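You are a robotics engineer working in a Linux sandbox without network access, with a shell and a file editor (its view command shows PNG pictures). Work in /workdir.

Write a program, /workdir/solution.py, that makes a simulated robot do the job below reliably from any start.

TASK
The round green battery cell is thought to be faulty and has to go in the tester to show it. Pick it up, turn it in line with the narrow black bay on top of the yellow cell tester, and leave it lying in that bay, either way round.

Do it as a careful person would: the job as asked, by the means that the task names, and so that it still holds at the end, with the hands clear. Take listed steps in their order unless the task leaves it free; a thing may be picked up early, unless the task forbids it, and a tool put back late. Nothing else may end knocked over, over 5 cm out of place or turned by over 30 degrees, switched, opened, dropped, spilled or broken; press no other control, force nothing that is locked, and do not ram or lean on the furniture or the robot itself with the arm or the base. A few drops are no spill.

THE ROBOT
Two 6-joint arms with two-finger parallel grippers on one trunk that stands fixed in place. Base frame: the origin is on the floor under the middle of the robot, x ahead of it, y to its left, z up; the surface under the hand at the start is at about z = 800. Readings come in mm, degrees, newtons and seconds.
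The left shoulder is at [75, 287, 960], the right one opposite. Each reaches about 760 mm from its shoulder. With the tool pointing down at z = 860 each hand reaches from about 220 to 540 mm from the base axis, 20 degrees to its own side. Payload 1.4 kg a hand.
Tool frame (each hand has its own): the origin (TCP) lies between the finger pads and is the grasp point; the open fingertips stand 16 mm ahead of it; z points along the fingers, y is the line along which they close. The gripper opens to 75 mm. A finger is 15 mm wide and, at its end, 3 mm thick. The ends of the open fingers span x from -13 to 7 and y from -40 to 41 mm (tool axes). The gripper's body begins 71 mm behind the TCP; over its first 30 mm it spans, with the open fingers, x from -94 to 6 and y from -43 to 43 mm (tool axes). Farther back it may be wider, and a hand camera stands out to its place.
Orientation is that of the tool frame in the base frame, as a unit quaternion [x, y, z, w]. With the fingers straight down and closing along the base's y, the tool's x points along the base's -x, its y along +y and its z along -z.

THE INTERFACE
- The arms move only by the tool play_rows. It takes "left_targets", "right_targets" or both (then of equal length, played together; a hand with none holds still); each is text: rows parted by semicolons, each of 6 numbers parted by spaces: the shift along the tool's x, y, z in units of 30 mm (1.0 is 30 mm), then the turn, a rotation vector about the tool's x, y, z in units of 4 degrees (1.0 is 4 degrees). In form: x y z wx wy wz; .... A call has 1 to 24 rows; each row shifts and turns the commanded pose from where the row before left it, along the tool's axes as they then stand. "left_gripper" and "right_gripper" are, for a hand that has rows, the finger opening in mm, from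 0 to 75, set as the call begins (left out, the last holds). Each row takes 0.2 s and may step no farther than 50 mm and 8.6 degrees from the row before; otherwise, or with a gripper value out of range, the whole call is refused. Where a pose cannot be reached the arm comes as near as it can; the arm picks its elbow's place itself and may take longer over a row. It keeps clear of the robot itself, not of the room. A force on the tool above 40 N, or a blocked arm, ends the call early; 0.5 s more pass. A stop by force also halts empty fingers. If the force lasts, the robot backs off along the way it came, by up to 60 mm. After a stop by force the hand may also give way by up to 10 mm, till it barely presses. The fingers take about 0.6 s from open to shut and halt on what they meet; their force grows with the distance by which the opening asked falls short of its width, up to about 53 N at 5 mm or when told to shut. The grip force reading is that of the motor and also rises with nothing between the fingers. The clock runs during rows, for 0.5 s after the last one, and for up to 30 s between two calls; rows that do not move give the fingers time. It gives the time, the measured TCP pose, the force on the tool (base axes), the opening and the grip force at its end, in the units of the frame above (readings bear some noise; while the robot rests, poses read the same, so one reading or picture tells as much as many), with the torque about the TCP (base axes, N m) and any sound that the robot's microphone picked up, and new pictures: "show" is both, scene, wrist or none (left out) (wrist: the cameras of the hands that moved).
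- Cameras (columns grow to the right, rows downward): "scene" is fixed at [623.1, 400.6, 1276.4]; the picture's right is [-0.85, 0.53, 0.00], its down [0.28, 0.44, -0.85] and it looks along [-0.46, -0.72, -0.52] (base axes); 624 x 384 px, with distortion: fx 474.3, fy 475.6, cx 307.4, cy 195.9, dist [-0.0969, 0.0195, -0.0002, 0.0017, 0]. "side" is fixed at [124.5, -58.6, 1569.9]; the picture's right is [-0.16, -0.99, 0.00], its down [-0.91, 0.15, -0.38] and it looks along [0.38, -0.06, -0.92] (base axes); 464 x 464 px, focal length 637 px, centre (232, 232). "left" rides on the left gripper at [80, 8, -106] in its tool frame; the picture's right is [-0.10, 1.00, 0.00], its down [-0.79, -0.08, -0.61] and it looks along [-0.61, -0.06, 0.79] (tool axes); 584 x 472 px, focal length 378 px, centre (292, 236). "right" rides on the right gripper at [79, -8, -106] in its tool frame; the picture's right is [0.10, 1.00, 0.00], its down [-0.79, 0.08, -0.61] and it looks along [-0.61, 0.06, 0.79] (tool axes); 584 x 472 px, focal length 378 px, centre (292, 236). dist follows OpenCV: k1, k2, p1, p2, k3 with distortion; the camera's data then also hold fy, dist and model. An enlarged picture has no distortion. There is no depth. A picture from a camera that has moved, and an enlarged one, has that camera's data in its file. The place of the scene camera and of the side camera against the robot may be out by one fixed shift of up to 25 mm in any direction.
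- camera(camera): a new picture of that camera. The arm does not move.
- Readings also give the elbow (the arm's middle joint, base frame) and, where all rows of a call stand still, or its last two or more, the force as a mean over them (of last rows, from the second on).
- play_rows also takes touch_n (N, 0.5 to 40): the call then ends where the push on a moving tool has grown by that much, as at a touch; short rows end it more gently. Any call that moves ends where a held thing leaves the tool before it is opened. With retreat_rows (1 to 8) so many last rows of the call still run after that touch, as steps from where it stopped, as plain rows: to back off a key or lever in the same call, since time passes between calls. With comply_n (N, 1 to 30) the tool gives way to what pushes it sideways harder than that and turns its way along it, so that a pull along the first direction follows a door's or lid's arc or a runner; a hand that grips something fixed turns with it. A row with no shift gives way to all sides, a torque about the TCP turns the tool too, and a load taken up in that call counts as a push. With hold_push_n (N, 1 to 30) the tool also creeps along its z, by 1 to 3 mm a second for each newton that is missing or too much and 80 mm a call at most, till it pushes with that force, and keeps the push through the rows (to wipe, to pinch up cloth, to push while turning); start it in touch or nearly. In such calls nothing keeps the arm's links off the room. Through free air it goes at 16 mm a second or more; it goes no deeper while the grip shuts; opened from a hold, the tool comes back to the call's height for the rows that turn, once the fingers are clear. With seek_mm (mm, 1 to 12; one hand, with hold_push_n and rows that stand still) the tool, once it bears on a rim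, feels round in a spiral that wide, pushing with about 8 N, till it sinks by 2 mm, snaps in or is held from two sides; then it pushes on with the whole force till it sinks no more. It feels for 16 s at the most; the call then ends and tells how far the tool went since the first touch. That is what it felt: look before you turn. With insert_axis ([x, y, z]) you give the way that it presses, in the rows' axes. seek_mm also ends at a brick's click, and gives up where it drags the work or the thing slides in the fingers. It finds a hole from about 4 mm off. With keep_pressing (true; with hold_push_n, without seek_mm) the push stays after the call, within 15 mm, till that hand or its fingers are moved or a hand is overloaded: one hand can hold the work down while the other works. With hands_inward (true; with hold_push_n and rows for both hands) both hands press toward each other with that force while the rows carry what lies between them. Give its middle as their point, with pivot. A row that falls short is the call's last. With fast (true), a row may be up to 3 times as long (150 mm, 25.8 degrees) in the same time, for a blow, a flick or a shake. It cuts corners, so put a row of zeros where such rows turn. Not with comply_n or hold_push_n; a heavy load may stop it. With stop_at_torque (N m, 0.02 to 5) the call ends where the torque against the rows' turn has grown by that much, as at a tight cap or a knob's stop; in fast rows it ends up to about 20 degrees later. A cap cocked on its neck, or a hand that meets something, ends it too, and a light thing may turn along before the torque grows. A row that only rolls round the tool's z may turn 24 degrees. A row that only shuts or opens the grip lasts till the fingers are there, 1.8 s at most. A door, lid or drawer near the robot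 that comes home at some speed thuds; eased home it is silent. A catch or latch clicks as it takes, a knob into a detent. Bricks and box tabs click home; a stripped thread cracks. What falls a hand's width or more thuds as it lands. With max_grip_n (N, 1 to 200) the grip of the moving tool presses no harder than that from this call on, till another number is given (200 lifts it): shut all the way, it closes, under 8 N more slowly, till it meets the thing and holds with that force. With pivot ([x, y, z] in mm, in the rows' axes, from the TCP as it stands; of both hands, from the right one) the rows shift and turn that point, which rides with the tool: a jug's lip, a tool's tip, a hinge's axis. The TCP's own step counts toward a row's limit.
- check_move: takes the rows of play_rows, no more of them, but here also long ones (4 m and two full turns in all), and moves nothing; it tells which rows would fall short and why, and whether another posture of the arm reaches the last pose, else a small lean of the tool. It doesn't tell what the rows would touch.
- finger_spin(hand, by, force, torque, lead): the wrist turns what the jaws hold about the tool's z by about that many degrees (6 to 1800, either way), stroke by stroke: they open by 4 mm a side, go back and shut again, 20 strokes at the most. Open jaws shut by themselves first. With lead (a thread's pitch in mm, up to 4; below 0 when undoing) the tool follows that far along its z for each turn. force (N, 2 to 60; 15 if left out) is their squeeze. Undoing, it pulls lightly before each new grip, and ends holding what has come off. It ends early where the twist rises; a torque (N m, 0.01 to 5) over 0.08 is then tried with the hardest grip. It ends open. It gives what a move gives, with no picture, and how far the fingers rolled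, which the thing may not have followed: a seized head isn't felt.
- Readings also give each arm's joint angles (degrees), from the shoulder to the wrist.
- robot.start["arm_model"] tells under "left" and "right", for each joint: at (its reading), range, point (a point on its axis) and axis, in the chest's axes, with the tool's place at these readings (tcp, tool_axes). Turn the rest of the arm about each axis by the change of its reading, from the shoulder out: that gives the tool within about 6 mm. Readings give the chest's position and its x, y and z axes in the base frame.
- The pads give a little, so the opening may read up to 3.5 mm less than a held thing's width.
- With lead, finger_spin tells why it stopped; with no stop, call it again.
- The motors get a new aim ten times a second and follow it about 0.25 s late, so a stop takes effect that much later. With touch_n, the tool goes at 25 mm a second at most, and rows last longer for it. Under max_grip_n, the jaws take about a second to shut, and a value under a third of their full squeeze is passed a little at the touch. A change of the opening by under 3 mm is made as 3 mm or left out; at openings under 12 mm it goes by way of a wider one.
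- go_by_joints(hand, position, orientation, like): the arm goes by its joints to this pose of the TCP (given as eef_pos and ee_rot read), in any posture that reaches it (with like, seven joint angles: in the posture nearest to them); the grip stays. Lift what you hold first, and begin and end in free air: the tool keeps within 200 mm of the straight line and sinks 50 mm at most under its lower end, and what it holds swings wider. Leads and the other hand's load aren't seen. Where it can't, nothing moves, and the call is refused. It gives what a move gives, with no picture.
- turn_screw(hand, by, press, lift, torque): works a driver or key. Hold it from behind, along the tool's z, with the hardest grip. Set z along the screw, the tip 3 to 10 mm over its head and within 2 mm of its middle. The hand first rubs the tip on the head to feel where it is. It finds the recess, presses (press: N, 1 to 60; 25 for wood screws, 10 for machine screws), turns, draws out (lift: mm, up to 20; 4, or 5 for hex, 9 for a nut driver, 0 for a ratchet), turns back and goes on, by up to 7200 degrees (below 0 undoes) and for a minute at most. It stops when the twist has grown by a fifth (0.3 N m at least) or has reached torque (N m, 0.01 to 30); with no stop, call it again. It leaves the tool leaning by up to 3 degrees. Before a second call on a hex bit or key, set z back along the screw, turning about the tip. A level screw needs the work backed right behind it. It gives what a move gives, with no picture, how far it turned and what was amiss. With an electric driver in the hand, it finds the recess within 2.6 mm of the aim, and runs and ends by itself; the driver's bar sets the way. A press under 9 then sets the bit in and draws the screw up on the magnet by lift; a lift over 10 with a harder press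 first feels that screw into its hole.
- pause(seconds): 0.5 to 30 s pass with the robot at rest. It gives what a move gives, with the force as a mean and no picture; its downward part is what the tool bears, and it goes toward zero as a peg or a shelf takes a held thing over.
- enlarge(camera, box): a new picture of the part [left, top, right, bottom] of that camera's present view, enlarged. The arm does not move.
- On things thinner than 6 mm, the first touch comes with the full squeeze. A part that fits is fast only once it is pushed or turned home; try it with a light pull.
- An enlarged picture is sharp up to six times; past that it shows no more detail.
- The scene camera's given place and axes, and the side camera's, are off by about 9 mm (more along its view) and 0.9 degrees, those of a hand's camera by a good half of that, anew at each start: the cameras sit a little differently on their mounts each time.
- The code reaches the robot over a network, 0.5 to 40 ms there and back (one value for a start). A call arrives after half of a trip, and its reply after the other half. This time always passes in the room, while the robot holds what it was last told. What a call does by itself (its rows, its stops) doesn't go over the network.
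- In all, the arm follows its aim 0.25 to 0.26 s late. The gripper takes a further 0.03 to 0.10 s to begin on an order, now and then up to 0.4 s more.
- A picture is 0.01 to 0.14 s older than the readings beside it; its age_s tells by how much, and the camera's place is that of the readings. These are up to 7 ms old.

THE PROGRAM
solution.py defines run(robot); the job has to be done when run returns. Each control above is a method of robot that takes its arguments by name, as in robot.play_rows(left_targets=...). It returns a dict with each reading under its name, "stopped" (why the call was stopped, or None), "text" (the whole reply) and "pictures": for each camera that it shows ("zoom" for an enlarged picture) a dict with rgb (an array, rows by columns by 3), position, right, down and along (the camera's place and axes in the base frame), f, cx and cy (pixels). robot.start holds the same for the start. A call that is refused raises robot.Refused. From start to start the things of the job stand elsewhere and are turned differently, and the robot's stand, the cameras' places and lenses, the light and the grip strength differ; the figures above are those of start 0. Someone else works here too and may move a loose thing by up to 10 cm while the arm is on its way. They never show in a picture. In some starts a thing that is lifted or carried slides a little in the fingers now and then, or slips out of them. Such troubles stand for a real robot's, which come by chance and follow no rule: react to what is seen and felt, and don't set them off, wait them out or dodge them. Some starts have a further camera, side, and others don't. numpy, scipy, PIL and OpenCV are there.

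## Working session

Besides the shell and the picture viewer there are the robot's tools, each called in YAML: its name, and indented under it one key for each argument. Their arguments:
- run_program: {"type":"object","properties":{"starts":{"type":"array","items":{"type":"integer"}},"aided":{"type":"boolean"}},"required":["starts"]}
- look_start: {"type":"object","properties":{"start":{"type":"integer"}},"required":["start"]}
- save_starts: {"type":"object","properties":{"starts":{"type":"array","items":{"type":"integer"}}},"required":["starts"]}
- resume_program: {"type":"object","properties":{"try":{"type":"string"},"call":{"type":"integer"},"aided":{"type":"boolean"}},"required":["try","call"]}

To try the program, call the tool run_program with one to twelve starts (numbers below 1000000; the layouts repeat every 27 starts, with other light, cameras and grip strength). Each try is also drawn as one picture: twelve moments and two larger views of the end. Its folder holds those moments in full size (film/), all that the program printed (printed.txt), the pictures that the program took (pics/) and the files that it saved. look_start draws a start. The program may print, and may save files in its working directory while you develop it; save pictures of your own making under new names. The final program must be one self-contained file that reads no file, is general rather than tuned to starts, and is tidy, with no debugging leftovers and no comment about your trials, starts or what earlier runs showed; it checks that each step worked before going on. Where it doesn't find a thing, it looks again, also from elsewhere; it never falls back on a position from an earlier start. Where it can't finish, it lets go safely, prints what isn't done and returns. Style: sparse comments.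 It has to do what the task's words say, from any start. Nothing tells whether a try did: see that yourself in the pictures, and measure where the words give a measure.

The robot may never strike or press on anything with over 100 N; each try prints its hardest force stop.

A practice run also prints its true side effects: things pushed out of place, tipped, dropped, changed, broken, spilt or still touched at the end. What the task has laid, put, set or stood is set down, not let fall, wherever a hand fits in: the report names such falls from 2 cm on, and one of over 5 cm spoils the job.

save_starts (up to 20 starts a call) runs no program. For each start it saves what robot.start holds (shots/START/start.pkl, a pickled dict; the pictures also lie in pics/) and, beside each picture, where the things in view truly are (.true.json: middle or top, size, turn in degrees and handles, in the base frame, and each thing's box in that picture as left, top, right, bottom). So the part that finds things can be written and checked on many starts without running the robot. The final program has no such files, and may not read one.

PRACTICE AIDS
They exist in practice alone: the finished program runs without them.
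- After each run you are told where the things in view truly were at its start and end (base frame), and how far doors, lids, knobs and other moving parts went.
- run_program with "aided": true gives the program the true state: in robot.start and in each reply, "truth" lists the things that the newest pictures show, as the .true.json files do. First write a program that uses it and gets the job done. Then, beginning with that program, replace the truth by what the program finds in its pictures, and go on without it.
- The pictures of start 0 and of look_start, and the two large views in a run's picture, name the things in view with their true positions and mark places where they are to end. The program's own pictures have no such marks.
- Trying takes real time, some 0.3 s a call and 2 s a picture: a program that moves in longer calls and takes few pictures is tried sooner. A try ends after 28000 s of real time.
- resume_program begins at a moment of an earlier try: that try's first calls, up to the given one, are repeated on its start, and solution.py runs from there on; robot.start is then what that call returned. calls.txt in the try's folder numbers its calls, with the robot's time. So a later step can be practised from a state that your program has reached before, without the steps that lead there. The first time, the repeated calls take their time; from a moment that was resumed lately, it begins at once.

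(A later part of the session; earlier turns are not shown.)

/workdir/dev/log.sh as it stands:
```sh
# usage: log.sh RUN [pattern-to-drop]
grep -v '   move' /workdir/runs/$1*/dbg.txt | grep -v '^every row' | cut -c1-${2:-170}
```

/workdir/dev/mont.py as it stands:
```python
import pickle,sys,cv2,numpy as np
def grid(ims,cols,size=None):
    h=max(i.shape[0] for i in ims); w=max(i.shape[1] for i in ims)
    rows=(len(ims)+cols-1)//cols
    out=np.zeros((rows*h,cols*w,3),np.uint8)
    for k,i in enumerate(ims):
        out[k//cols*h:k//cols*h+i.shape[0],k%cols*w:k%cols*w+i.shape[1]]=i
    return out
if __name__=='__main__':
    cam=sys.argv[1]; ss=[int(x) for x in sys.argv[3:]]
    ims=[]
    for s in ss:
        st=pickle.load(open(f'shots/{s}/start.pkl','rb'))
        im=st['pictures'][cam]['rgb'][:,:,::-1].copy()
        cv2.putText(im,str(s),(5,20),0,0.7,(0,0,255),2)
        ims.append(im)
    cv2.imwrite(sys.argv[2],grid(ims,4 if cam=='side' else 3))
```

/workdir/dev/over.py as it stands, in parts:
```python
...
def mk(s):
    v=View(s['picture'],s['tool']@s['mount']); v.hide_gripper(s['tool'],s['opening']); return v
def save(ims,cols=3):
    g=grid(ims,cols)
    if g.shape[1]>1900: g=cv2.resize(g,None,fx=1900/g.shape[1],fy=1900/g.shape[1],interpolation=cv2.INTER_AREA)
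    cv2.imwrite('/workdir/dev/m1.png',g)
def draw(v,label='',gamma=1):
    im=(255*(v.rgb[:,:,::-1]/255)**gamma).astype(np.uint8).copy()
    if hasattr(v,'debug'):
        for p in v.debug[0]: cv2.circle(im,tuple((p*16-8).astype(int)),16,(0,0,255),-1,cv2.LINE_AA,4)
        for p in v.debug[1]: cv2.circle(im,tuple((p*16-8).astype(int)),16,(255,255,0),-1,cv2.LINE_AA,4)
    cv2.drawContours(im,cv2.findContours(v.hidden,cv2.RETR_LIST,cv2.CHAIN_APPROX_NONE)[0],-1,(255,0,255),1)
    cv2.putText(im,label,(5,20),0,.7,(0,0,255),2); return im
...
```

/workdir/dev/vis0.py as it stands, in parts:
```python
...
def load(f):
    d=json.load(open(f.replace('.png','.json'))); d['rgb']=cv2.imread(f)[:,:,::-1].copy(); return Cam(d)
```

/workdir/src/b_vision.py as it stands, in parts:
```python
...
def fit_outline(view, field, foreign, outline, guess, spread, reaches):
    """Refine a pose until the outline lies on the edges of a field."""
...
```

run_program:
  starts: [108,109,110,111,112,113,114,115,116]

```text
start 108: the program ran to its end; ended at 100 s after 103 calls; force stops 0; side effects: none; picture: runs/019_start108/film.png
truly, at the start (base frame, mm): rechargeable cell middle [451.0, -184.0, 807.0], turned -108.0 degrees; tester bay top [459.0, -7.0, 822.0], turned 0.0 degrees; rechargeable cell middle [340.0, -241.0, 807.0], turned -90.0 degrees; tester spring contact middle [435.0, -7.0, 829.0], slid to -0.0 (shut 0.0, open 4.0); compartment divider middle [539.0, -193.0, 821.0], turned -90.0 degrees; flex film bag middle [559.0, -218.0, 841.0], its own corners [[534.0, -181.0, 842.0], [538.0, -258.0, 837.0], [577.0, -248.0, 842.0], [586.0, -184.0, 841.0]], 100% lying open; direction pad middle [527.0, -148.0, 806.0], turned -90.0 degrees; flex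 film bag middle [566.0, -227.0, 840.0], its own corners [[531.0, -176.0, 841.0], [534.0, -273.0, 835.0], [598.0, -276.0, 841.0], [602.0, -183.0, 837.0]], 100% lying open; cell tester middle [460.0, -31.0, 817.0], turned 0.0 degrees; load test button middle [487.0, -51.0, 825.0], slid to -0.0 (shut 0.0, open 3.0); compartment divider middle [539.0, -309.0, 821.0], turned -90.0 degrees; direction pad middle [544.0, -174.0, 806.0], turned -65.0 degrees; organiser lid middle [587.0, -253.0, 849.0], turned to -0.0 degrees (shut 0.0, open 185.0); round four-way contact pad middle [548.0, -293.0, 803.0], turned -90.0 degrees; large two-key contact pad middle [533.0, -338.0, 806.0], turned -90.0 degrees; glossy ribbed trigger middle [580.0, -293.0, 834.0], turned -90.0 degrees
truly, at the end (base frame, mm): rechargeable cell middle [457.0, -7.0, 829.0], turned -177.0 degrees; tester bay top [456.0, -6.0, 822.0], turned 2.0 degrees; tester spring contact middle [430.0, -7.0, 829.0], slid to 1.4 (shut 0.0, open 4.0); load test button middle [486.0, -49.0, 825.0], slid to -0.0 (shut 0.0, open 3.0); cell tester middle [458.0, -30.0, 817.0], turned 2.0 degrees; direction pad middle [527.0, -148.0, 806.0], turned -90.0 degrees; direction pad middle [544.0, -174.0, 806.0], turned -65.0 degrees; compartment divider middle [539.0, -193.0, 821.0], turned -90.0 degrees; parts scale tare button middle [489.0, 205.0, 819.0], slid to -0.0 (shut 0.0, open 2.0); flex film bag middle [559.0, -218.0, 841.0], its own corners [[534.0, -181.0, 842.0], [538.0, -258.0, 837.0], [577.0, -248.0, 842.0], [586.0, -184.0, 841.0]], 100% lying open; flex film bag middle [566.0, -227.0, 840.0], its own corners [[531.0, -176.0, 841.0], [534.0, -273.0, 835.0], [598.0, -276.0, 841.0], [602.0, -183.0, 837.0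]], 100% lying open; battery cover middle [584.0, -201.0, 805.0], turned -91.0 degrees; battery pack middle [602.0, -190.0, 805.0], turned -89.0 degrees; rechargeable cell middle [340.0, -241.0, 807.0], turned -90.0 degrees; light guide middle [611.0, -212.0, 808.0], turned -90.0 degrees; mini screwdriver middle [637.0, -197.0, 805.0], turned -90.0 degrees
truly, parts that move: tester spring contact slides from 0 (shut) to 4 (open) mm: -0 at the start, -0 to 1.5 on the way, 1.4 at the end; load test button slides from 0 (shut) to 3 (open) mm: -0 at the start, -0 to -0 on the way, -0 at the end; organiser lid turns from 0 (shut) to 185 (open) degrees: -0 at the start, -0 to -0 on the way, -0 at the end; parts scale tare button slides from 0 (shut) to 2 (open) mm: -0 at the start, -0 to -0 on the way, -0 at the end; controller direction pad slides from 0 (shut) to 2 (open) mm: -0 at the start, -0 to -0 on the way, -0 at the end
The green cell lies in the tester's bay.

start 109: the program ran to its end; ended at 91 s after 88 calls; force stops 0; side effects: none; picture: runs/019_start109/film.png
truly, at the start (base frame, mm): rechargeable cell middle [383.0, -97.0, 807.0], turned -110.0 degrees; tester bay top [441.0, 34.0, 822.0], turned 0.0 degrees; rechargeable cell middle [321.0, -200.0, 807.0], turned -90.0 degrees; tester spring contact middle [416.0, 34.0, 829.0], slid to -0.0 (shut 0.0, open 4.0); cell tester middle [441.0, 10.0, 817.0], turned 0.0 degrees; load test button middle [468.0, -10.0, 825.0], slid to -0.0 (shut 0.0, open 3.0); parts scale tare button middle [539.0, 155.0, 819.0], slid to -0.0 (shut 0.0, open 2.0); direction pad middle [577.0, -198.0, 806.0], turned -90.0 degrees; compartment divider middle [589.0, -243.0, 821.0], turned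 -90.0 degrees; direction pad middle [594.0, -224.0, 806.0], turned -65.0 degrees; flex film bag middle [609.0, -268.0, 841.0], its own corners [[584.0, -231.0, 842.0], [588.0, -308.0, 837.0], [627.0, -298.0, 842.0], [636.0, -234.0, 841.0]], 100% lying open; parts scale middle [625.0, 210.0, 809.0], turned -90.0 degrees; flex film bag middle [616.0, -277.0, 840.0], its own corners [[581.0, -226.0, 841.0], [584.0, -323.0, 835.0], [648.0, -326.0, 841.0], [651.0, -233.0, 837.0]], 100% lying open; compartment divider middle [589.0, -359.0, 821.0], turned -90.0 degrees; organiser lid middle [637.0, -303.0, 849.0], turned to -0.0 degrees (shut 0.0, open 185.0); battery cover middle [634.0, -251.0, 805.0], turned -91.0 degrees
truly, at the end (base frame, mm): rechargeable cell middle [441.0, 35.0, 829.0], turned -180.0 degrees; tester bay top [440.0, 34.0, 822.0], turned 1.0 degrees; tester spring contact middle [413.0, 34.0, 829.0], slid to 1.4 (shut 0.0, open 4.0); cell tester middle [440.0, 10.0, 817.0], turned 1.0 degrees; load test button middle [468.0, -9.0, 825.0], slid to -0.0 (shut 0.0, open 3.0); parts scale tare button middle [539.0, 155.0, 819.0], slid to -0.0 (shut 0.0, open 2.0); rechargeable cell middle [321.0, -200.0, 807.0], turned -90.0 degrees; parts scale middle [625.0, 210.0, 809.0], turned -90.0 degrees; direction pad middle [577.0, -198.0, 806.0], turned -90.0 degrees; direction pad middle [594.0, -224.0, 806.0], turned -65.0 degrees; compartment divider middle [589.0, -243.0, 821.0], turned -90.0 degrees; flex film bag middle [609.0, -268.0, 841.0], its own corners [[584.0, -231.0, 842.0], [588.0, -308.0, 837.0], [627.0, -298.0, 842.0], [636.0, -234.0, 841.0]], 100% lying open; battery cover middle [634.0, -251.0, 805.0], turned -91.0 degrees; flex film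 bag middle [616.0, -277.0, 840.0], its own corners [[581.0, -226.0, 841.0], [584.0, -323.0, 835.0], [648.0, -326.0, 841.0], [651.0, -233.0, 837.0]], 100% lying open; battery pack middle [652.0, -240.0, 805.0], turned -89.0 degrees; light guide middle [661.0, -262.0, 808.0], turned -90.0 degrees
truly, parts that move: tester spring contact slides from 0 (shut) to 4 (open) mm: -0 at the start, -0 to 1.4 on the way, 1.4 at the end; load test button slides from 0 (shut) to 3 (open) mm: -0 at the start, -0 to -0 on the way, -0 at the end; parts scale tare button slides from 0 (shut) to 2 (open) mm: -0 at the start, -0 to -0 on the way, -0 at the end; organiser lid turns from 0 (shut) to 185 (open) degrees: -0 at the start, -0 to -0 on the way, -0 at the end
The green cell lies in the tester's bay.

start 110: the program ran to its end; ended at 103 s after 112 calls; force stops 0; side effects: none; picture: runs/019_start110/film.png
truly, at the start (base frame, mm): rechargeable cell middle [317.0, -117.0, 807.0], turned -8.0 degrees; tester bay top [459.0, -2.0, 822.0], turned 0.0 degrees; rechargeable cell middle [340.0, -236.0, 807.0], turned -90.0 degrees; tester spring contact middle [435.0, -2.0, 829.0], slid to -0.0 (shut 0.0, open 4.0); cell tester middle [460.0, -26.0, 817.0], turned 0.0 degrees; load test button middle [487.0, -46.0, 825.0], slid to -0.0 (shut 0.0, open 3.0); direction pad middle [527.0, -148.0, 806.0], turned -90.0 degrees; compartment divider middle [539.0, -193.0, 821.0], turned -90.0 degrees; parts scale tare button middle [489.0, 205.0, 819.0], slid to -0.0 (shut 0.0, open 2.0); flex film bag middle [559.0, -218.0, 841.0], its own corners [[534.0, -181.0, 842.0], [538.0, -258.0, 837.0], [577.0, -248.0, 842.0], [586.0, -184.0, 841.0]],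 100% lying open; direction pad middle [544.0, -174.0, 806.0], turned -65.0 degrees; flex film bag middle [566.0, -227.0, 840.0], its own corners [[531.0, -176.0, 841.0], [534.0, -273.0, 835.0], [598.0, -276.0, 841.0], [602.0, -183.0, 837.0]], 100% lying open; compartment divider middle [539.0, -309.0, 821.0], turned -90.0 degrees; organiser lid middle [587.0, -253.0, 849.0], turned to -0.0 degrees (shut 0.0, open 185.0); round four-way contact pad middle [548.0, -293.0, 803.0], turned -90.0 degrees; battery cover middle [584.0, -201.0, 805.0], turned -91.0 degrees
truly, at the end (base frame, mm): rechargeable cell middle [461.0, -2.0, 829.0], turned 0.0 degrees; tester bay top [460.0, -2.0, 822.0], turned 0.0 degrees; tester spring contact middle [433.0, -2.0, 829.0], slid to 1.4 (shut 0.0, open 4.0); cell tester middle [460.0, -26.0, 817.0], turned 0.0 degrees; load test button middle [487.0, -46.0, 825.0], slid to -0.0 (shut 0.0, open 3.0); rechargeable cell middle [340.0, -236.0, 807.0], turned -90.0 degrees; direction pad middle [527.0, -148.0, 806.0], turned -90.0 degrees; direction pad middle [544.0, -174.0, 806.0], turned -65.0 degrees; parts scale tare button middle [489.0, 205.0, 819.0], slid to -0.0 (shut 0.0, open 2.0); compartment divider middle [539.0, -193.0, 821.0], turned -90.0 degrees; flex film bag middle [559.0, -218.0, 841.0], its own corners [[534.0, -181.0, 842.0], [538.0, -258.0, 837.0], [577.0, -248.0, 842.0], [586.0, -184.0, 841.0]], 100% lying open; flex film bag middle [566.0, -227.0, 840.0], its own corners [[531.0, -176.0, 841.0], [534.0, -273.0, 835.0], [598.0, -276.0, 841.0], [602.0, -183.0, 837.0]], 100% lying open; battery cover middle [584.0, -201.0, 805.0], turned -91.0 degrees; battery pack middle [602.0, -190.0, 805.0], turned -89.0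 degrees; light guide middle [611.0, -212.0, 808.0], turned -90.0 degrees; mini screwdriver middle [637.0, -197.0, 805.0], turned -90.0 degrees
truly, parts that move: tester spring contact slides from 0 (shut) to 4 (open) mm: -0 at the start, -0 to 1.4 on the way, 1.4 at the end; load test button slides from 0 (shut) to 3 (open) mm: -0 at the start, -0 to -0 on the way, -0 at the end; parts scale tare button slides from 0 (shut) to 2 (open) mm: -0 at the start, -0 to -0 on the way, -0 at the end; organiser lid turns from 0 (shut) to 185 (open) degrees: -0 at the start, -0 to -0 on the way, -0 at the end; controller direction pad slides from 0 (shut) to 2 (open) mm: -0 at the start, -0 to -0 on the way, -0 at the end
The green cell lies in the tester's bay.

start 111: the program ran to its end; ended at 80 s after 75 calls; force stops 0; side effects: none; picture: runs/019_start111/film.png
truly, at the start (base frame, mm): rechargeable cell middle [232.0, 71.0, 807.0], turned -122.0 degrees; tester bay top [357.0, 84.0, 822.0], turned 0.0 degrees; tester spring contact middle [332.0, 84.0, 829.0], slid to -0.0 (shut 0.0, open 4.0); load test button middle [384.0, 40.0, 825.0], slid to -0.0 (shut 0.0, open 3.0); cell tester middle [357.0, 60.0, 817.0], turned 0.0 degrees; rechargeable cell middle [237.0, -150.0, 807.0], turned -90.0 degrees; parts scale tare button middle [489.0, 205.0, 819.0], slid to -0.0 (shut 0.0, open 2.0); parts scale middle [575.0, 260.0, 809.0], turned -90.0 degrees; direction pad middle [527.0, -148.0, 806.0], turned -90.0 degrees; parts dish middle [560.0, 460.0, 821.0], turned -90.0 degrees; organiser lid middle [587.0, -253.0, 849.0], turned to -0.0 degrees (shut 0.0, open 185.0); compartment divider middle [539.0, -309.0, 821.0], turned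 -90.0 degrees; parts organiser middle [587.0, -247.0, 821.0], turned -90.0 degrees; pry tool middle [613.0, -205.0, 803.0], turned -90.0 degrees; mini screwdriver middle [637.0, -197.0, 805.0], turned -90.0 degrees; large two-key contact pad middle [533.0, -338.0, 806.0], turned -90.0 degrees
truly, at the end (base frame, mm): rechargeable cell middle [358.0, 84.0, 829.0], turned 0.0 degrees; tester bay top [356.0, 84.0, 822.0], turned 0.0 degrees; tester spring contact middle [330.0, 84.0, 829.0], slid to 1.4 (shut 0.0, open 4.0); load test button middle [384.0, 40.0, 825.0], slid to -0.0 (shut 0.0, open 3.0); cell tester middle [357.0, 60.0, 817.0], turned 0.0 degrees; rechargeable cell middle [237.0, -150.0, 807.0], turned -90.0 degrees; parts scale middle [575.0, 260.0, 809.0], turned -90.0 degrees; direction pad middle [527.0, -148.0, 806.0], turned -90.0 degrees; compartment divider middle [539.0, -309.0, 821.0], turned -90.0 degrees; large two-key contact pad middle [533.0, -338.0, 806.0], turned -90.0 degrees; wide four-key contact pad middle [545.0, -340.0, 803.0], turned -90.0 degrees; round four-way contact pad middle [548.0, -293.0, 803.0], turned -90.0 degrees; diamond four-key contact pad middle [551.0, -347.0, 805.0], turned -90.0 degrees; glossy ribbed trigger middle [580.0, -293.0, 834.0], turned -90.0 degrees; round button middle [580.0, -295.0, 825.0], turned -90.0 degrees; pointed trigger middle [580.0, -283.0, 825.0], turned -89.0 degrees
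truly, parts that move: tester spring contact slides from 0 (shut) to 4 (open) mm: -0 at the start, -0 to 1.5 on the way, 1.4 at the end; load test button slides from 0 (shut) to 3 (open) mm: -0 at the start, -0 to -0 on the way, -0 at the end; parts scale tare button slides from 0 (shut) to 2 (open) mm: -0 at the start, -0 to -0 on the way, -0 at the end; organiser lid turns from 0 (shut) to 185 (open) degrees: -0 at the start, -0 to -0 on the way, -0 at the end
The green cell lies in the tester's bay.

start 112: the program ran to its end; ended at 121 s after 118 calls; force stops 0; side effects: none; picture: runs/019_start112/film.png
truly, at the start (base frame, mm): rechargeable cell middle [401.0, -71.0, 807.0], turned 123.0 degrees; tester bay top [509.0, -35.0, 822.0], turned 0.0 degrees; rechargeable cell middle [390.0, -269.0, 807.0], turned -90.0 degrees; tester spring contact middle [485.0, -35.0, 829.0], slid to -0.0 (shut 0.0, open 4.0); cell tester middle [510.0, -59.0, 817.0], turned 0.0 degrees; load test button middle [537.0, -79.0, 825.0], slid to -0.0 (shut 0.0, open 3.0); direction pad middle [577.0, -148.0, 806.0], turned -90.0 degrees; compartment divider middle [589.0, -193.0, 821.0], turned -90.0 degrees; direction pad middle [594.0, -174.0, 806.0], turned -65.0 degrees; flex film bag middle [609.0, -218.0, 841.0], its own corners [[584.0, -181.0, 842.0], [588.0, -258.0, 837.0], [627.0, -248.0, 842.0], [636.0, -184.0, 841.0]], 100% lying open; parts scale tare button middle [539.0, 205.0, 819.0], slid to -0.0 (shut 0.0, open 2.0); flex film bag middle [616.0, -227.0, 840.0], its own corners [[581.0, -176.0, 841.0], [584.0, -273.0, 835.0], [648.0, -276.0, 841.0], [652.0, -183.0, 837.0]], 100% lying open; compartment divider middle [589.0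, -309.0, 821.0], turned -90.0 degrees; organiser lid middle [637.0, -253.0, 849.0], turned to -0.0 degrees (shut 0.0, open 185.0); round four-way contact pad middle [598.0, -293.0, 803.0], turned -90.0 degrees; battery cover middle [634.0, -201.0, 805.0], turned -91.0 degrees
truly, at the end (base frame, mm): rechargeable cell middle [511.0, -34.0, 829.0], turned 0.0 degrees; tester bay top [510.0, -35.0, 822.0], turned 0.0 degrees; tester spring contact middle [483.0, -35.0, 829.0], slid to 1.4 (shut 0.0, open 4.0); cell tester middle [510.0, -59.0, 817.0], turned 0.0 degrees; load test button middle [537.0, -79.0, 825.0], slid to -0.0 (shut 0.0, open 3.0); direction pad middle [577.0, -148.0, 806.0], turned -90.0 degrees; direction pad middle [594.0, -174.0, 806.0], turned -65.0 degrees; compartment divider middle [589.0, -193.0, 821.0], turned -90.0 degrees; flex film bag middle [609.0, -218.0, 841.0], its own corners [[584.0, -181.0, 842.0], [588.0, -258.0, 837.0], [627.0, -248.0, 842.0], [636.0, -184.0, 841.0]], 100% lying open; flex film bag middle [616.0, -227.0, 840.0], its own corners [[581.0, -176.0, 841.0], [584.0, -273.0, 835.0], [648.0, -276.0, 841.0], [652.0, -183.0, 837.0]], 100% lying open; battery cover middle [634.0, -201.0, 805.0], turned -91.0 degrees; battery pack middle [652.0, -190.0, 805.0], turned -89.0 degrees; rechargeable cell middle [390.0, -269.0, 807.0], turned -90.0 degrees; light guide middle [661.0, -212.0, 808.0], turned -90.0 degrees; parts scale tare button middle [539.0, 205.0, 819.0], slid to -0.0 (shut 0.0, open 2.0); organiser lid middle [637.0, -253.0, 849.0], turned to -0.0 degrees (shut 0.0, open 185.0)
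truly, parts that move: tester spring contact slides from 0 (shut) to 4 (open) mm: -0 at the start, -0 to 1.4 on the way, 1.4 at the end; load test button slides from 0 (shut) to 3 (open) mm: -0 at the start, -0 to -0 on the way, -0 at the end; parts scale tare button slides from 0 (shut) to 2 (open) mm: -0 at the start, -0 to -0 on the way, -0 at the end; organiser lid turns from 0 (shut) to 185 (open) degrees: -0 at the start, -0 to -0 on the way, -0 at the end
trouble: the tester is not where it was
The green cell lies in the tester's bay.

start 113: the program ran to its end; ended at 93 s after 99 calls; force stops 0; side effects: none; picture: runs/019_start113/film.png
truly, at the start (base frame, mm): rechargeable cell middle [365.0, -100.0, 807.0], turned -177.0 degrees; tester bay top [459.0, -40.0, 822.0], turned 0.0 degrees; rechargeable cell middle [340.0, -274.0, 807.0], turned -90.0 degrees; tester spring contact middle [435.0, -40.0, 829.0], slid to -0.0 (shut 0.0, open 4.0); cell tester middle [460.0, -64.0, 817.0], turned 0.0 degrees; load test button middle [487.0, -84.0, 825.0], slid to -0.0 (shut 0.0, open 3.0); compartment divider middle [539.0, -193.0, 821.0], turned -90.0 degrees; direction pad middle [527.0, -148.0, 806.0], turned -90.0 degrees; flex film bag middle [559.0, -218.0, 841.0], its own corners [[534.0, -181.0, 842.0], [538.0, -258.0, 837.0], [577.0, -248.0, 842.0], [586.0, -184.0, 841.0]], 100% lying open; direction pad middle [544.0, -174.0, 806.0], turned -65.0 degrees; parts scale tare button middle [489.0, 205.0, 819.0], slid to -0.0 (shut 0.0, open 2.0); flex film bag middle [566.0, -227.0, 840.0], its own corners [[531.0, -176.0, 841.0], [534.0, -273.0, 835.0], [598.0, -276.0, 841.0], [602.0, -183.0, 837.0]], 100% lying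 open; compartment divider middle [539.0, -309.0, 821.0], turned -90.0 degrees; organiser lid middle [587.0, -253.0, 849.0], turned to -0.0 degrees (shut 0.0, open 185.0); round four-way contact pad middle [548.0, -293.0, 803.0], turned -90.0 degrees; large two-key contact pad middle [533.0, -338.0, 806.0], turned -90.0 degrees
truly, at the end (base frame, mm): rechargeable cell middle [459.0, -40.0, 829.0], turned -179.0 degrees; tester bay top [458.0, -40.0, 822.0], turned 1.0 degrees; tester spring contact middle [432.0, -40.0, 829.0], slid to 1.4 (shut 0.0, open 4.0); cell tester middle [459.0, -64.0, 817.0], turned 1.0 degrees; load test button middle [487.0, -83.0, 825.0], slid to -0.0 (shut 0.0, open 3.0); direction pad middle [527.0, -148.0, 806.0], turned -90.0 degrees; direction pad middle [544.0, -174.0, 806.0], turned -65.0 degrees; compartment divider middle [539.0, -193.0, 821.0], turned -90.0 degrees; flex film bag middle [559.0, -218.0, 841.0], its own corners [[534.0, -181.0, 842.0], [538.0, -258.0, 837.0], [577.0, -248.0, 842.0], [586.0, -184.0, 841.0]], 100% lying open; flex film bag middle [566.0, -227.0, 840.0], its own corners [[531.0, -176.0, 841.0], [534.0, -273.0, 835.0], [598.0, -276.0, 841.0], [602.0, -183.0, 837.0]], 100% lying open; battery cover middle [584.0, -201.0, 805.0], turned -91.0 degrees; battery pack middle [602.0, -190.0, 805.0], turned -89.0 degrees; light guide middle [611.0, -212.0, 808.0], turned -90.0 degrees; organiser lid middle [587.0, -253.0, 849.0], turned to -0.0 degrees (shut 0.0, open 185.0); pry tool middle [613.0, -205.0, 803.0], turned -90.0 degrees; parts scale tare button middle [489.0, 205.0, 819.0], slid to -0.0 (shut 0.0, open 2.0)
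truly, parts that move: tester spring contact slides from 0 (shut) to 4 (open) mm: -0 at the start, -0 to 1.5 on the way, 1.4 at the end; load test button slides from 0 (shut) to 3 (open) mm: -0 at the start, -0 to -0 on the way, -0 at the end; parts scale tare button slides from 0 (shut) to 2 (open) mm: -0 at the start, -0 to -0 on the way, -0 at the end; organiser lid turns from 0 (shut) to 185 (open) degrees: -0 at the start, -0 to -0 on the way, -0 at the end; controller direction pad slides from 0 (shut) to 2 (open) mm: -0 at the start, -0 to -0 on the way, -0 at the end
The green cell lies in the tester's bay.

start 114: the program ran to its end; ended at 136 s after 136 calls; force stops 0; side effects: none; picture: runs/019_start114/film.png
truly, at the start (base frame, mm): rechargeable cell middle [332.0, -172.0, 807.0], turned -40.0 degrees; tester bay top [459.0, -12.0, 822.0], turned 0.0 degrees; rechargeable cell middle [340.0, -246.0, 807.0], turned -90.0 degrees; tester spring contact middle [435.0, -12.0, 829.0], slid to -0.0 (shut 0.0, open 4.0); cell tester middle [460.0, -36.0, 817.0], turned 0.0 degrees; load test button middle [487.0, -56.0, 825.0], slid to -0.0 (shut 0.0, open 3.0); compartment divider middle [539.0, -193.0, 821.0], turned -90.0 degrees; compartment divider middle [539.0, -309.0, 821.0], turned -90.0 degrees; flex film bag middle [559.0, -218.0, 841.0], its own corners [[534.0, -181.0, 842.0], [538.0, -258.0, 837.0], [577.0, -248.0, 842.0], [586.0, -184.0, 841.0]], 100% lying open; flex film bag middle [566.0, -227.0, 840.0], its own corners [[531.0, -176.0, 841.0], [534.0, -273.0, 835.0], [598.0, -276.0, 841.0], [602.0, -183.0, 837.0]], 100% lying open; direction pad middle [527.0, -148.0, 806.0], turned -90.0 degrees;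 large two-key contact pad middle [533.0, -338.0, 806.0], turned -90.0 degrees; round four-way contact pad middle [548.0, -293.0, 803.0], turned -90.0 degrees; direction pad middle [544.0, -174.0, 806.0], turned -65.0 degrees; organiser lid middle [587.0, -253.0, 849.0], turned to -0.0 degrees (shut 0.0, open 185.0); wide four-key contact pad middle [545.0, -340.0, 803.0], turned -90.0 degrees
truly, at the end (base frame, mm): rechargeable cell middle [458.0, -11.0, 829.0], turned 2.0 degrees; tester bay top [457.0, -12.0, 822.0], turned 1.0 degrees; tester spring contact middle [431.0, -13.0, 829.0], slid to 1.4 (shut 0.0, open 4.0); load test button middle [485.0, -56.0, 825.0], slid to -0.0 (shut 0.0, open 3.0); cell tester middle [458.0, -36.0, 817.0], turned 1.0 degrees; direction pad middle [527.0, -148.0, 806.0], turned -90.0 degrees; direction pad middle [544.0, -174.0, 806.0], turned -65.0 degrees; compartment divider middle [539.0, -193.0, 821.0], turned -90.0 degrees; flex film bag middle [559.0, -218.0, 841.0], its own corners [[534.0, -181.0, 842.0], [538.0, -258.0, 837.0], [577.0, -248.0, 842.0], [586.0, -184.0, 841.0]], 100% lying open; parts scale tare button middle [489.0, 205.0, 819.0], slid to -0.0 (shut 0.0, open 2.0); flex film bag middle [566.0, -227.0, 840.0], its own corners [[531.0, -176.0, 841.0], [534.0, -273.0, 835.0], [598.0, -276.0, 841.0], [602.0, -183.0, 837.0]], 100% lying open; battery cover middle [584.0, -201.0, 805.0], turned -91.0 degrees; battery pack middle [602.0, -190.0, 805.0], turned -89.0 degrees; light guide middle [611.0, -212.0, 808.0], turned -90.0 degrees; rechargeable cell middle [340.0, -246.0, 807.0], turned -90.0 degrees; pry tool middle [613.0, -205.0, 803.0], turned -90.0 degrees
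truly, parts that move: tester spring contact slides from 0 (shut) to 4 (open) mm: -0 at the start, -0 to 1.5 on the way, 1.4 at the end; load test button slides from 0 (shut) to 3 (open) mm: -0 at the start, -0 to -0 on the way, -0 at the end; organiser lid turns from 0 (shut) to 185 (open) degrees: -0 at the start, -0 to -0 on the way, -0 at the end; parts scale tare button slides from 0 (shut) to 2 (open) mm: -0 at the start, -0 to -0 on the way, -0 at the end; controller direction pad slides from 0 (shut) to 2 (open) mm: -0 at the start, -0 to -0 on the way, -0 at the end
trouble: the cell does not lie flat in the bay
The green cell lies in the tester's bay.

start 115: the program ran to its end; ended at 69 s after 66 calls; force stops 0; side effects: none; picture: runs/019_start115/film.png
truly, at the start (base frame, mm): rechargeable cell middle [265.0, -156.0, 807.0], turned -51.0 degrees; tester bay top [338.0, 34.0, 822.0], turned 0.0 degrees; tester spring contact middle [313.0, 34.0, 829.0], slid to -0.0 (shut 0.0, open 4.0); cell tester middle [338.0, 10.0, 817.0], turned 0.0 degrees; rechargeable cell middle [218.0, -200.0, 807.0], turned -90.0 degrees; load test button middle [365.0, -10.0, 825.0], slid to -0.0 (shut 0.0, open 3.0); parts scale tare button middle [489.0, 155.0, 819.0], slid to -0.0 (shut 0.0, open 2.0); direction pad middle [527.0, -198.0, 806.0], turned -90.0 degrees; compartment divider middle [539.0, -243.0, 821.0], turned -90.0 degrees; direction pad middle [544.0, -224.0, 806.0], turned -65.0 degrees; flex film bag middle [559.0, -268.0, 841.0], its own corners [[534.0, -231.0, 842.0], [538.0, -308.0, 837.0], [577.0, -298.0, 842.0], [586.0, -234.0, 841.0]], 100% lying open; flex film bag middle [566.0, -277.0, 840.0], its own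 corners [[531.0, -226.0, 841.0], [534.0, -323.0, 835.0], [598.0, -326.0, 841.0], [601.0, -233.0, 837.0]], 100% lying open; compartment divider middle [539.0, -359.0, 821.0], turned -90.0 degrees; organiser lid middle [587.0, -303.0, 849.0], turned to -0.0 degrees (shut 0.0, open 185.0); battery cover middle [584.0, -251.0, 805.0], turned -91.0 degrees; battery pack middle [602.0, -240.0, 805.0], turned -89.0 degrees
truly, at the end (base frame, mm): rechargeable cell middle [338.0, 34.0, 829.0], turned 0.0 degrees; tester bay top [337.0, 34.0, 822.0], turned 0.0 degrees; tester spring contact middle [311.0, 34.0, 829.0], slid to 1.4 (shut 0.0, open 4.0); load test button middle [365.0, -10.0, 825.0], slid to -0.0 (shut 0.0, open 3.0); cell tester middle [338.0, 10.0, 817.0], turned 0.0 degrees; parts scale tare button middle [489.0, 155.0, 819.0], slid to -0.0 (shut 0.0, open 2.0); rechargeable cell middle [218.0, -200.0, 807.0], turned -90.0 degrees; parts scale middle [575.0, 210.0, 809.0], turned -90.0 degrees; direction pad middle [527.0, -198.0, 806.0], turned -90.0 degrees; parts dish middle [560.0, 410.0, 821.0], turned -90.0 degrees; direction pad middle [544.0, -224.0, 806.0], turned -65.0 degrees; compartment divider middle [539.0, -243.0, 821.0], turned -90.0 degrees; flex film bag middle [559.0, -268.0, 841.0], its own corners [[534.0, -231.0, 842.0], [538.0, -308.0, 837.0], [577.0, -298.0, 842.0], [586.0, -234.0, 841.0]], 100% lying open; flex film bag middle [566.0, -277.0, 840.0], its own corners [[531.0, -226.0, 841.0], [534.0, -323.0, 835.0], [598.0, -326.0, 841.0], [601.0, -233.0, 837.0]], 100% lying open; battery cover middle [584.0, -251.0, 805.0], turned -91.0 degrees; organiser lid middle [587.0, -303.0, 849.0], turned to -0.0 degrees (shut 0.0,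 open 185.0)
truly, parts that move: tester spring contact slides from 0 (shut) to 4 (open) mm: -0 at the start, -0 to 1.5 on the way, 1.4 at the end; load test button slides from 0 (shut) to 3 (open) mm: -0 at the start, -0 to -0 on the way, -0 at the end; parts scale tare button slides from 0 (shut) to 2 (open) mm: -0 at the start, -0 to -0 on the way, -0 at the end; organiser lid turns from 0 (shut) to 185 (open) degrees: -0 at the start, -0 to -0 on the way, -0 at the end
The green cell lies in the tester's bay.

start 116: the program ran to its end; ended at 101 s after 110 calls; force stops 0; side effects: none; picture: runs/019_start116/film.png
truly, at the start (base frame, mm): rechargeable cell middle [371.0, -38.0, 807.0], turned 178.0 degrees; tester bay top [509.0, 84.0, 822.0], turned 0.0 degrees; tester spring contact middle [484.0, 84.0, 829.0], slid to -0.0 (shut 0.0, open 4.0); parts scale tare button middle [489.0, 205.0, 819.0], slid to -0.0 (shut 0.0, open 2.0); cell tester middle [509.0, 60.0, 817.0], turned 0.0 degrees; load test button middle [536.0, 40.0, 825.0], slid to -0.0 (shut 0.0, open 3.0); controller direction pad middle [544.0, -485.0, 826.0], slid to -0.0 (shut 0.0, open 2.0); right thumb cap middle [544.0, -531.0, 837.0], turned -90.0 degrees; controller power button middle [550.0, -508.0, 826.0], slid to -0.0 (shut 0.0, open 2.0); left thumb cap middle [567.0, -468.0, 837.0], turned -90.0 degrees; game controller middle [544.0, -510.0, 818.0], turned -90.0 degrees; large two-key contact pad middle [533.0, -338.0, 806.0], turned -90.0 degrees; rechargeable cell middle [389.0, -150.0, 807.0], turned -90.0 degrees; teal button middle [560.0, -556.0, 826.0], slid to -0.0 (shut 0.0, open 2.0); compartment divider middle [539.0, -309.0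, 821.0], turned -90.0 degrees; parts scale middle [575.0, 260.0, 809.0], turned -90.0 degrees
truly, at the end (base frame, mm): rechargeable cell middle [509.0, 84.0, 829.0], turned -180.0 degrees; tester bay top [508.0, 84.0, 822.0], turned 0.0 degrees; tester spring contact middle [482.0, 84.0, 829.0], slid to 1.4 (shut 0.0, open 4.0); cell tester middle [509.0, 60.0, 817.0], turned 0.0 degrees; load test button middle [536.0, 40.0, 825.0], slid to -0.0 (shut 0.0, open 3.0); parts scale tare button middle [489.0, 205.0, 819.0], slid to -0.0 (shut 0.0, open 2.0); parts scale middle [575.0, 260.0, 809.0], turned -90.0 degrees; direction pad middle [527.0, -148.0, 806.0], turned -90.0 degrees; rechargeable cell middle [389.0, -150.0, 807.0], turned -90.0 degrees; direction pad middle [544.0, -174.0, 806.0], turned -65.0 degrees; compartment divider middle [539.0, -193.0, 821.0], turned -90.0 degrees; charge button middle [778.0, 140.0, 827.0], slid to -0.0 (shut 0.0, open 3.0); compartment divider middle [539.0, -309.0, 821.0], turned -90.0 degrees; large two-key contact pad middle [533.0, -338.0, 806.0], turned -90.0 degrees; flex film bag middle [559.0, -218.0, 841.0], its own corners [[534.0, -181.0, 842.0], [538.0, -258.0, 837.0], [577.0, -248.0, 842.0], [586.0, -184.0, 841.0]], 100% lying open; battery pack middle [602.0, -190.0, 805.0], turned -89.0 degrees
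truly, parts that move: tester spring contact slides from 0 (shut) to 4 (open) mm: -0 at the start, -0 to 1.4 on the way, 1.4 at the end; parts scale tare button slides from 0 (shut) to 2 (open) mm: -0 at the start, -0 to -0 on the way, -0 at the end; load test button slides from 0 (shut) to 3 (open) mm: -0 at the start, -0 to -0 on the way, -0 at the end; controller direction pad slides from 0 (shut) to 2 (open) mm: -0 at the start, -0 to -0 on the way, -0 at the end; controller power button slides from 0 (shut) to 2 (open) mm: -0 at the start, -0 to -0 on the way, -0 at the end; teal button slides from 0 (shut) to 2 (open) mm: -0 at the start, -0 to -0 on the way, -0 at the end; organiser lid turns from 0 (shut) to 185 (open) degrees: -0 at the start, -0 to -0 on the way, -0 at the end; charge button slides from 0 (shut) to 3 (open) mm: -0 at the start, -0 to -0 on the way, -0 at the end
The green cell lies in the tester's bay.
```

```bash
cd /workdir && sh dev/log.sh 019_start112 150 | grep -v '   press ' | head -24; echo ------; sh dev/log.sh 019_start114 150 | awk '/pressed/{f=1} f' | cut -c1-130
```

```text
fingers left [-1.73 -0.05  3.43  0.06  0.18 -0.27] 0.98
fingers right [ 0.96 -2.1   3.8   0.21 -0.09  0.26] 0.94
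survey tester [501.75 -38.42 822.  ] [0. 0. 0.] cell [404.79 -54.76 807.1 ] [  0.    0.  122.9]
plan True right (15, 0, False) [404.79 -54.76 807.1 ] [  0.    0.  122.9] [501.75 -14.32 829.1 ] [0. 0. 0.]
tester [574.22 -26.53 843.53] [-15.2 -10.   -2.8] 0.4 121
TROUBLE the tester is not where it was
survey tester [501.76 -39.41 822.  ] [0. 0. 0.] cell [391.2  -51.51 807.1 ] [  0.    0.  122.7]
plan True right (15, 0, False) [391.2  -51.51 807.1 ] [  0.    0.  122.7] [501.76 -15.31 829.1 ] [0. 0. 0.]
tester [536.76 -26.97 857.39] [ 5.3 -8.4 -2.5] 0.97 304
tester [525.16 -32.62 839.42] [ 3.8 -5.6 -2.4] 0.97 304
cell [405.86 -58.85 811.91] [  2.    0.4 120.4] rough [(1.0, 76), (1.0, 76)] fine [(1.0, 76), (1.0, 76)] 0.4
refined (25, 0, False) [405.86 -58.85 811.91] [  0.    0.  120.4] [525.32  -9.03 833.91] [ 0.   0.  -2.4]
OFFSET [-120.19  -56.37  -13.75] [  8.9   0.5 122.8]
miss [-8.3 13.2 74.7] [-24.   13.2 -71.2  -2.2  10.3  -1.6]
cell [402.14 -61.02 810.14] [ -0.1   0.7 120.5] rough [(1.0, 76), (1.0, 76)] fine [(1.0, 76), (0.97, 74)] 0.77
miss [-11.4  -4.8  25. ] [ -0.2  -4.8 -27.4   0.1  -0.1  -0.3]
cell [401.8  -60.83 810.64] [  0.2   0.7 120.6] rough [(1.0, 76)] fine [(1.0, 76)] 0.77
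miss [-10.9  -0.1  21.8] [  0.6  -0.1 -24.3  -0.2  -0.2  -0.2]
cell [399.52 -60.08 811.23] [ -0.2   0.8 120.7] rough [(0.83, 63)] fine [(0.78, 59)] 0.77
miss [-2.1 -2.  -0.9] [ 2.3 -2.  -0.   0.2 -0.   0.5]
cell [399.37 -59.93 810.41] [  0.    0.7 120.7] rough [(0.82, 62)] fine [(0.76, 58)] 0.77
miss [0.2 0.5 0.6] [-0.4  0.5 -0.5 -0.  -0.2  0.3]
gripped 12.5 55.4 [-1.8 -1.9  1.2]
tester [509.91 -41.46 832.28] [ 3.4 -4.8 -2.5] 0.99 265
------
   pressed [0.2 0.5 0.4] lead [ -3.5  -1.3 -16.4] F [6.9 4.5 7.8]
tester [455.76 -29.41 823.08] [ 3.3 -0.3  0.7] 0.6 160
OFFSET [ 0.06  1.01 10.72] [-0.4 -0.2  0. ]
OFFSET [ 0.06  1.01 10.72] [-0.4 -0.2  0. ]
tester [457.18 -30.21 823.81] [ 3.4 -0.3  0.3] 0.63 210
tips [-1.5  0.  -1.4]
   press [0.1 0.5 5.2] lead [ 0.3 -2.  -6.2] F [1.6 1.7 2.7]
   press [0.3 0.5 2.7] lead [ 0.1 -2.  -7.7] F [2.9 2.5 3.3]
   press [0.3 0.4 2.4] lead [  0.1  -1.9 -11.4] F [5.1 4.3 5.2]
   press [0.5 0.6 1.7] lead [ -0.1  -2.1 -14.7] F [3.6 2.3 6.6]
   press [0.4 0.9 1.4] lead [  0.   -2.4 -18.4] F [6.2 4.3 8.4]
   press [0.4 1.  1.2] lead [  0.   -2.5 -22.2] F [6.  5.  9.7]
   pressed [0.5 0.8 0.8] lead [ -0.1  -2.3 -25.8] F [ 3.7  4.2 12.4]
tips after [ 0.2  0.3 -0.3]
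tester [457.46 -29.28 823.75] [ 3.3 -0.3  0.5] 0.66 226
cell [460.83  -4.41 830.73] [4.5 6.  1.6] rough [(0.92, 70)] fine [(0.8, 61)] 0.79
OFFSET [3.65 1.09 5.53] [1.  6.4 0.7]
TROUBLE the cell does not lie flat in the bay
survey tester [457.46 -29.28 823.75] [ 3.3 -0.3  0.5] cell [460.83  -4.41 830.73] [4.3 6.  1.6]
plan True right (10, 0, False) [460.83  -4.41 830.85] [0.  0.  1.6] [457.19  -5.63 830.85] [0.  0.  0.5]
tester [457.95 -24.   823.53] [ 3.4 -0.4  0.5] 0.66 227
tester [456.85 -25.74 822.13] [ 2.5 -0.5  0.6] 0.68 218
cell [455.48   0.13 830.77] [-0.1 -0.9  1. ] rough [(1.0, 76), (0.92, 70)] fine [(0.95, 72), (0.68, 52)] -0.16
refined (10, 0, False) [455.48   0.13 829.23] [0. 0. 1.] [456.52  -1.98 829.23] [0.  0.  0.6]
OFFSET [-1.02  2.14  7.5 ] [-2.4 -0.4  0.3]
OFFSET [-1.02  2.14  7.5 ] [-2.4 -0.4  0.3]
tester [457.23 -30.09 822.85] [ 3.3 -0.3  0.4] 0.6 178
tips [ 0.8  2.4 -0.4]
tester [457.19 -30.42 822.62] [ 3.2 -0.3  0.4] 0.65 216
tips [ 0.7 -0.1  1.1]
   press [ 0.1 -0.3  3.2] lead [ -1.7  -1.8 -10.3] F [3.5 1.3 4.5]
   press [-0.1 -0.1  2.9] lead [ -1.5  -2.  -14. ] F [1.4 1.5 5.6]
   press [ 0.5 -0.6  2.6] lead [ -2.1  -1.5 -17.7] F [4.7 3.9 7.5]
   press [ 0.4 -0.6  2.4] lead [ -2.   -1.5 -21.5] F [6.4 4.5 9. ]
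   press [ 0.4 -0.6  2.2] lead [ -2.   -1.5 -25.3] F [ 6.5  4.6 10.4]
   press [ 0.2 -0.5  2. ] lead [ -1.8  -1.6 -29.1] F [ 4.8  4.4 10.5]
   press [ 0.1 -0.5  1.8] lead [ -1.7  -1.6 -32.9] F [ 2.8  3.2 10.7]
   pressed [-0.3  0.1  1.4] lead [ -1.3  -2.2 -36.5] F [ 0.4  0.5 12.2]
tips after [-0.3 -0.5  0.6]
tester [457.38 -29.14 823.31] [ 3.4 -0.4  0.5] 0.71 216
cell [456.49  -4.34 831.1 ] [ 3.3 -0.9  0.6] rough [(1.0, 76)] fine [(1.0, 76)] -0.16
OFFSET [-0.61  1.12  6.33] [-0.1 -0.5  0.1]
```

```bash
cd /workdir && cat > dev/overt.py <<'EOF'
import sys,pickle,cv2,numpy as np; sys.path[:0]=['/workdir','/workdir/dev']
from over import *
ims=[]
for a in sys.argv[1:]:
    name,idx=a.split(':'); L,S=pickle.load(open(f'/workdir/runs/{name}/log.pkl','rb'))
    T=[i for i,s in enumerate(S) if 'tester' in s]
    for k in map(int,idx.split(',')):
        s=S[T[k]]; v=mk(s)
        f=fit_outline(v,v.yellow,v.is_green,tester_outline,s['tester'],[1e-3]*6,(2,))
        ims.append(draw(v,f"{name[4:]} {T[k]} {s['tag']} {f.share:.2f}",.8))
save(ims)
EOF
python dev/overt.py 019_start112:0,1,2 019_start114:0,3,-1
```

```text
(no output)
```

View /workdir/dev/m1.png

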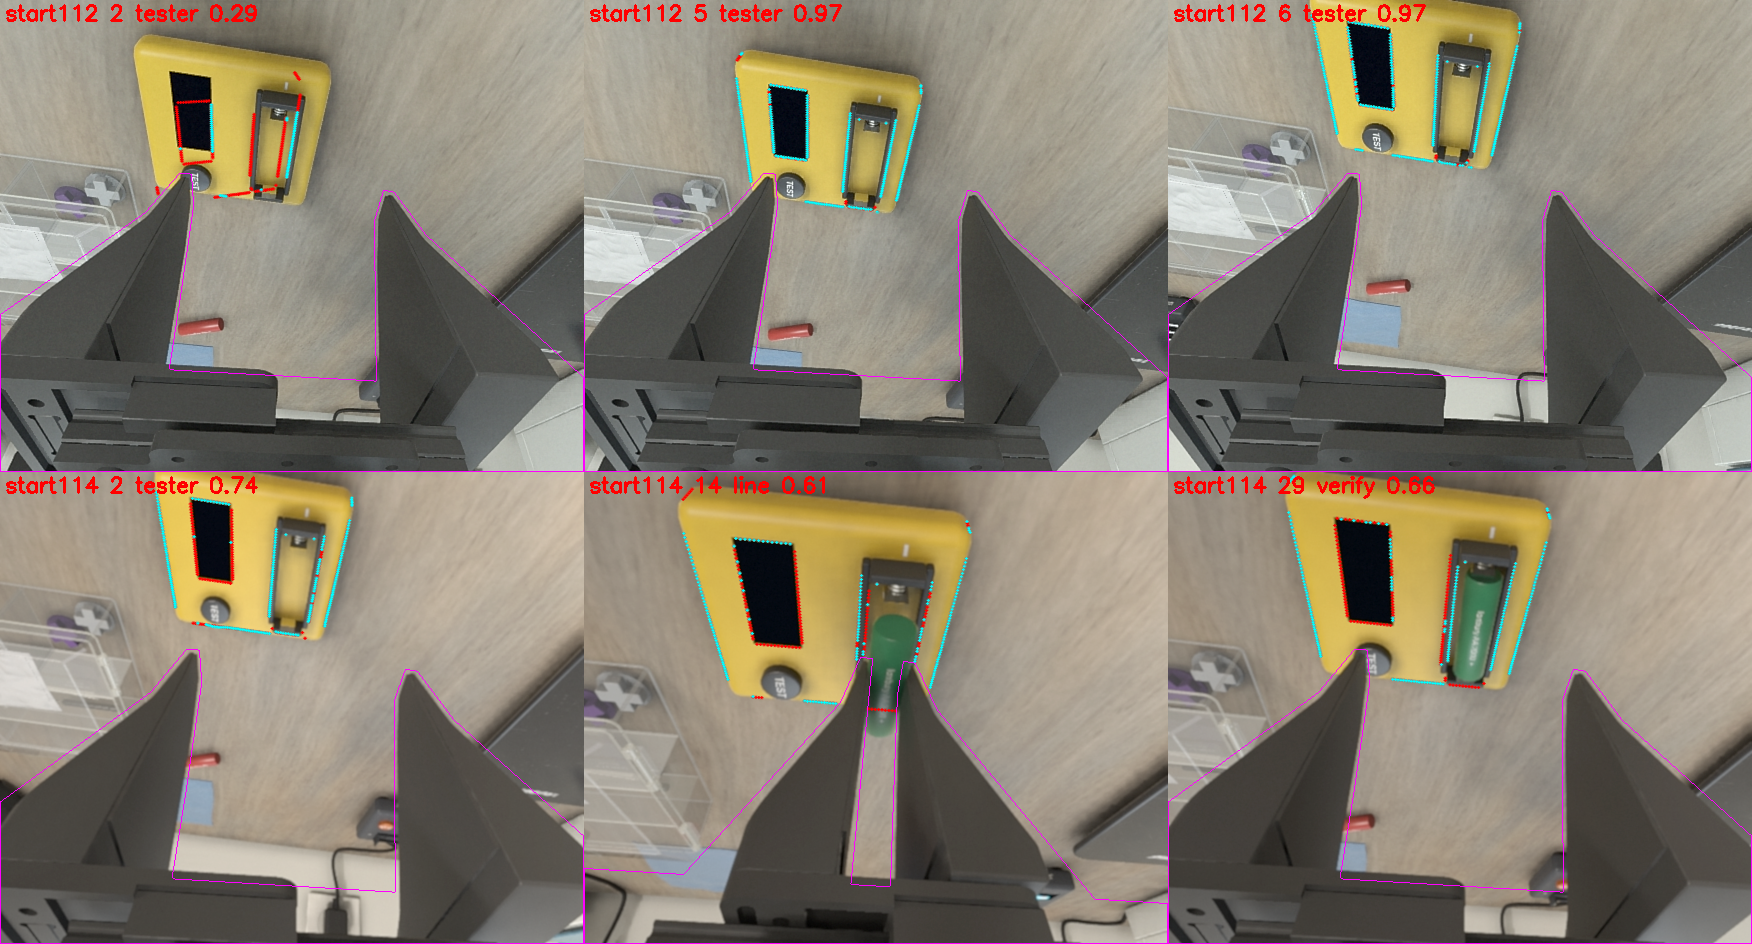

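```bash
cd /workdir && python - <<'EOF'
import sys,pickle,cv2,numpy as np; sys.path[:0]=['/workdir','/workdir/dev']
from over import *
L,S=pickle.load(open('runs/019_start114/log.pkl','rb'))
v=mk(S[14])
for y in (120,):
    print(v.rgb[y,156:168].astype(int).tolist()); print(v.is_green[y,156:168].astype(int))
print(v.rgb[100:160,170:200].reshape(-1,3).mean(0), v.is_green[100:160,170:200].mean())
print(v.rgb[150:180,300:320].reshape(-1,3).mean(0))
# distribution of the cell's green, darkest parts, over all runs
import glob
for f in sorted(glob.glob('runs/019*/log.pkl')):
    L,S=pickle.load(open(f,'rb')); s=[s for s in S if 'cell' in s and s['picture']['f']<400][-1]; v=mk(s)
    g=v.rgb[v.is_green]; print(f[5:17],len(g),np.percentile(g[:,1],[1,5,25,50,95]).round(), 'sum of is_green&green<30',(g[:,1]<30).sum())
EOF
```

```text
[[207, 172, 68], [201, 167, 70], [172, 145, 62], [115, 95, 37], [50, 39, 8], [9, 6, 0], [3, 3, 4], [2, 5, 9], [2, 4, 9], [2, 4, 9], [1, 4, 8], [2, 4, 9]]
[0 0 0 0 0 0 0 0 0 0 0 0]
[1.7194444 4.2244444 8.912778 ] 0.0
[40.725    84.81333  52.606667]
019_start108 1985 [ 69.  87. 104. 112. 143.] sum of is_green&green<30 3
019_start109 2705 [ 30.  74. 101. 112. 152.] sum of is_green&green<30 27
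019_start110 2889 [ 55.  71. 136. 155. 174.] sum of is_green&green<30 1
019_start111 3039 [ 48.  65. 104. 126. 151.] sum of is_green&green<30 7
019_start112 2569 [ 23.  37.  96. 109. 137.] sum of is_green&green<30 76
019_start113 2482 [ 74.  95. 113. 123. 163.] sum of is_green&green<30 0
019_start114 2950 [ 37.  44.  90. 101. 125.] sum of is_green&green<30 0
019_start115 3006 [ 56.  77. 129. 144. 181.] sum of is_green&green<30 5
019_start116 2720 [ 76.  94. 126. 142. 159.] sum of is_green&green<30 2
```

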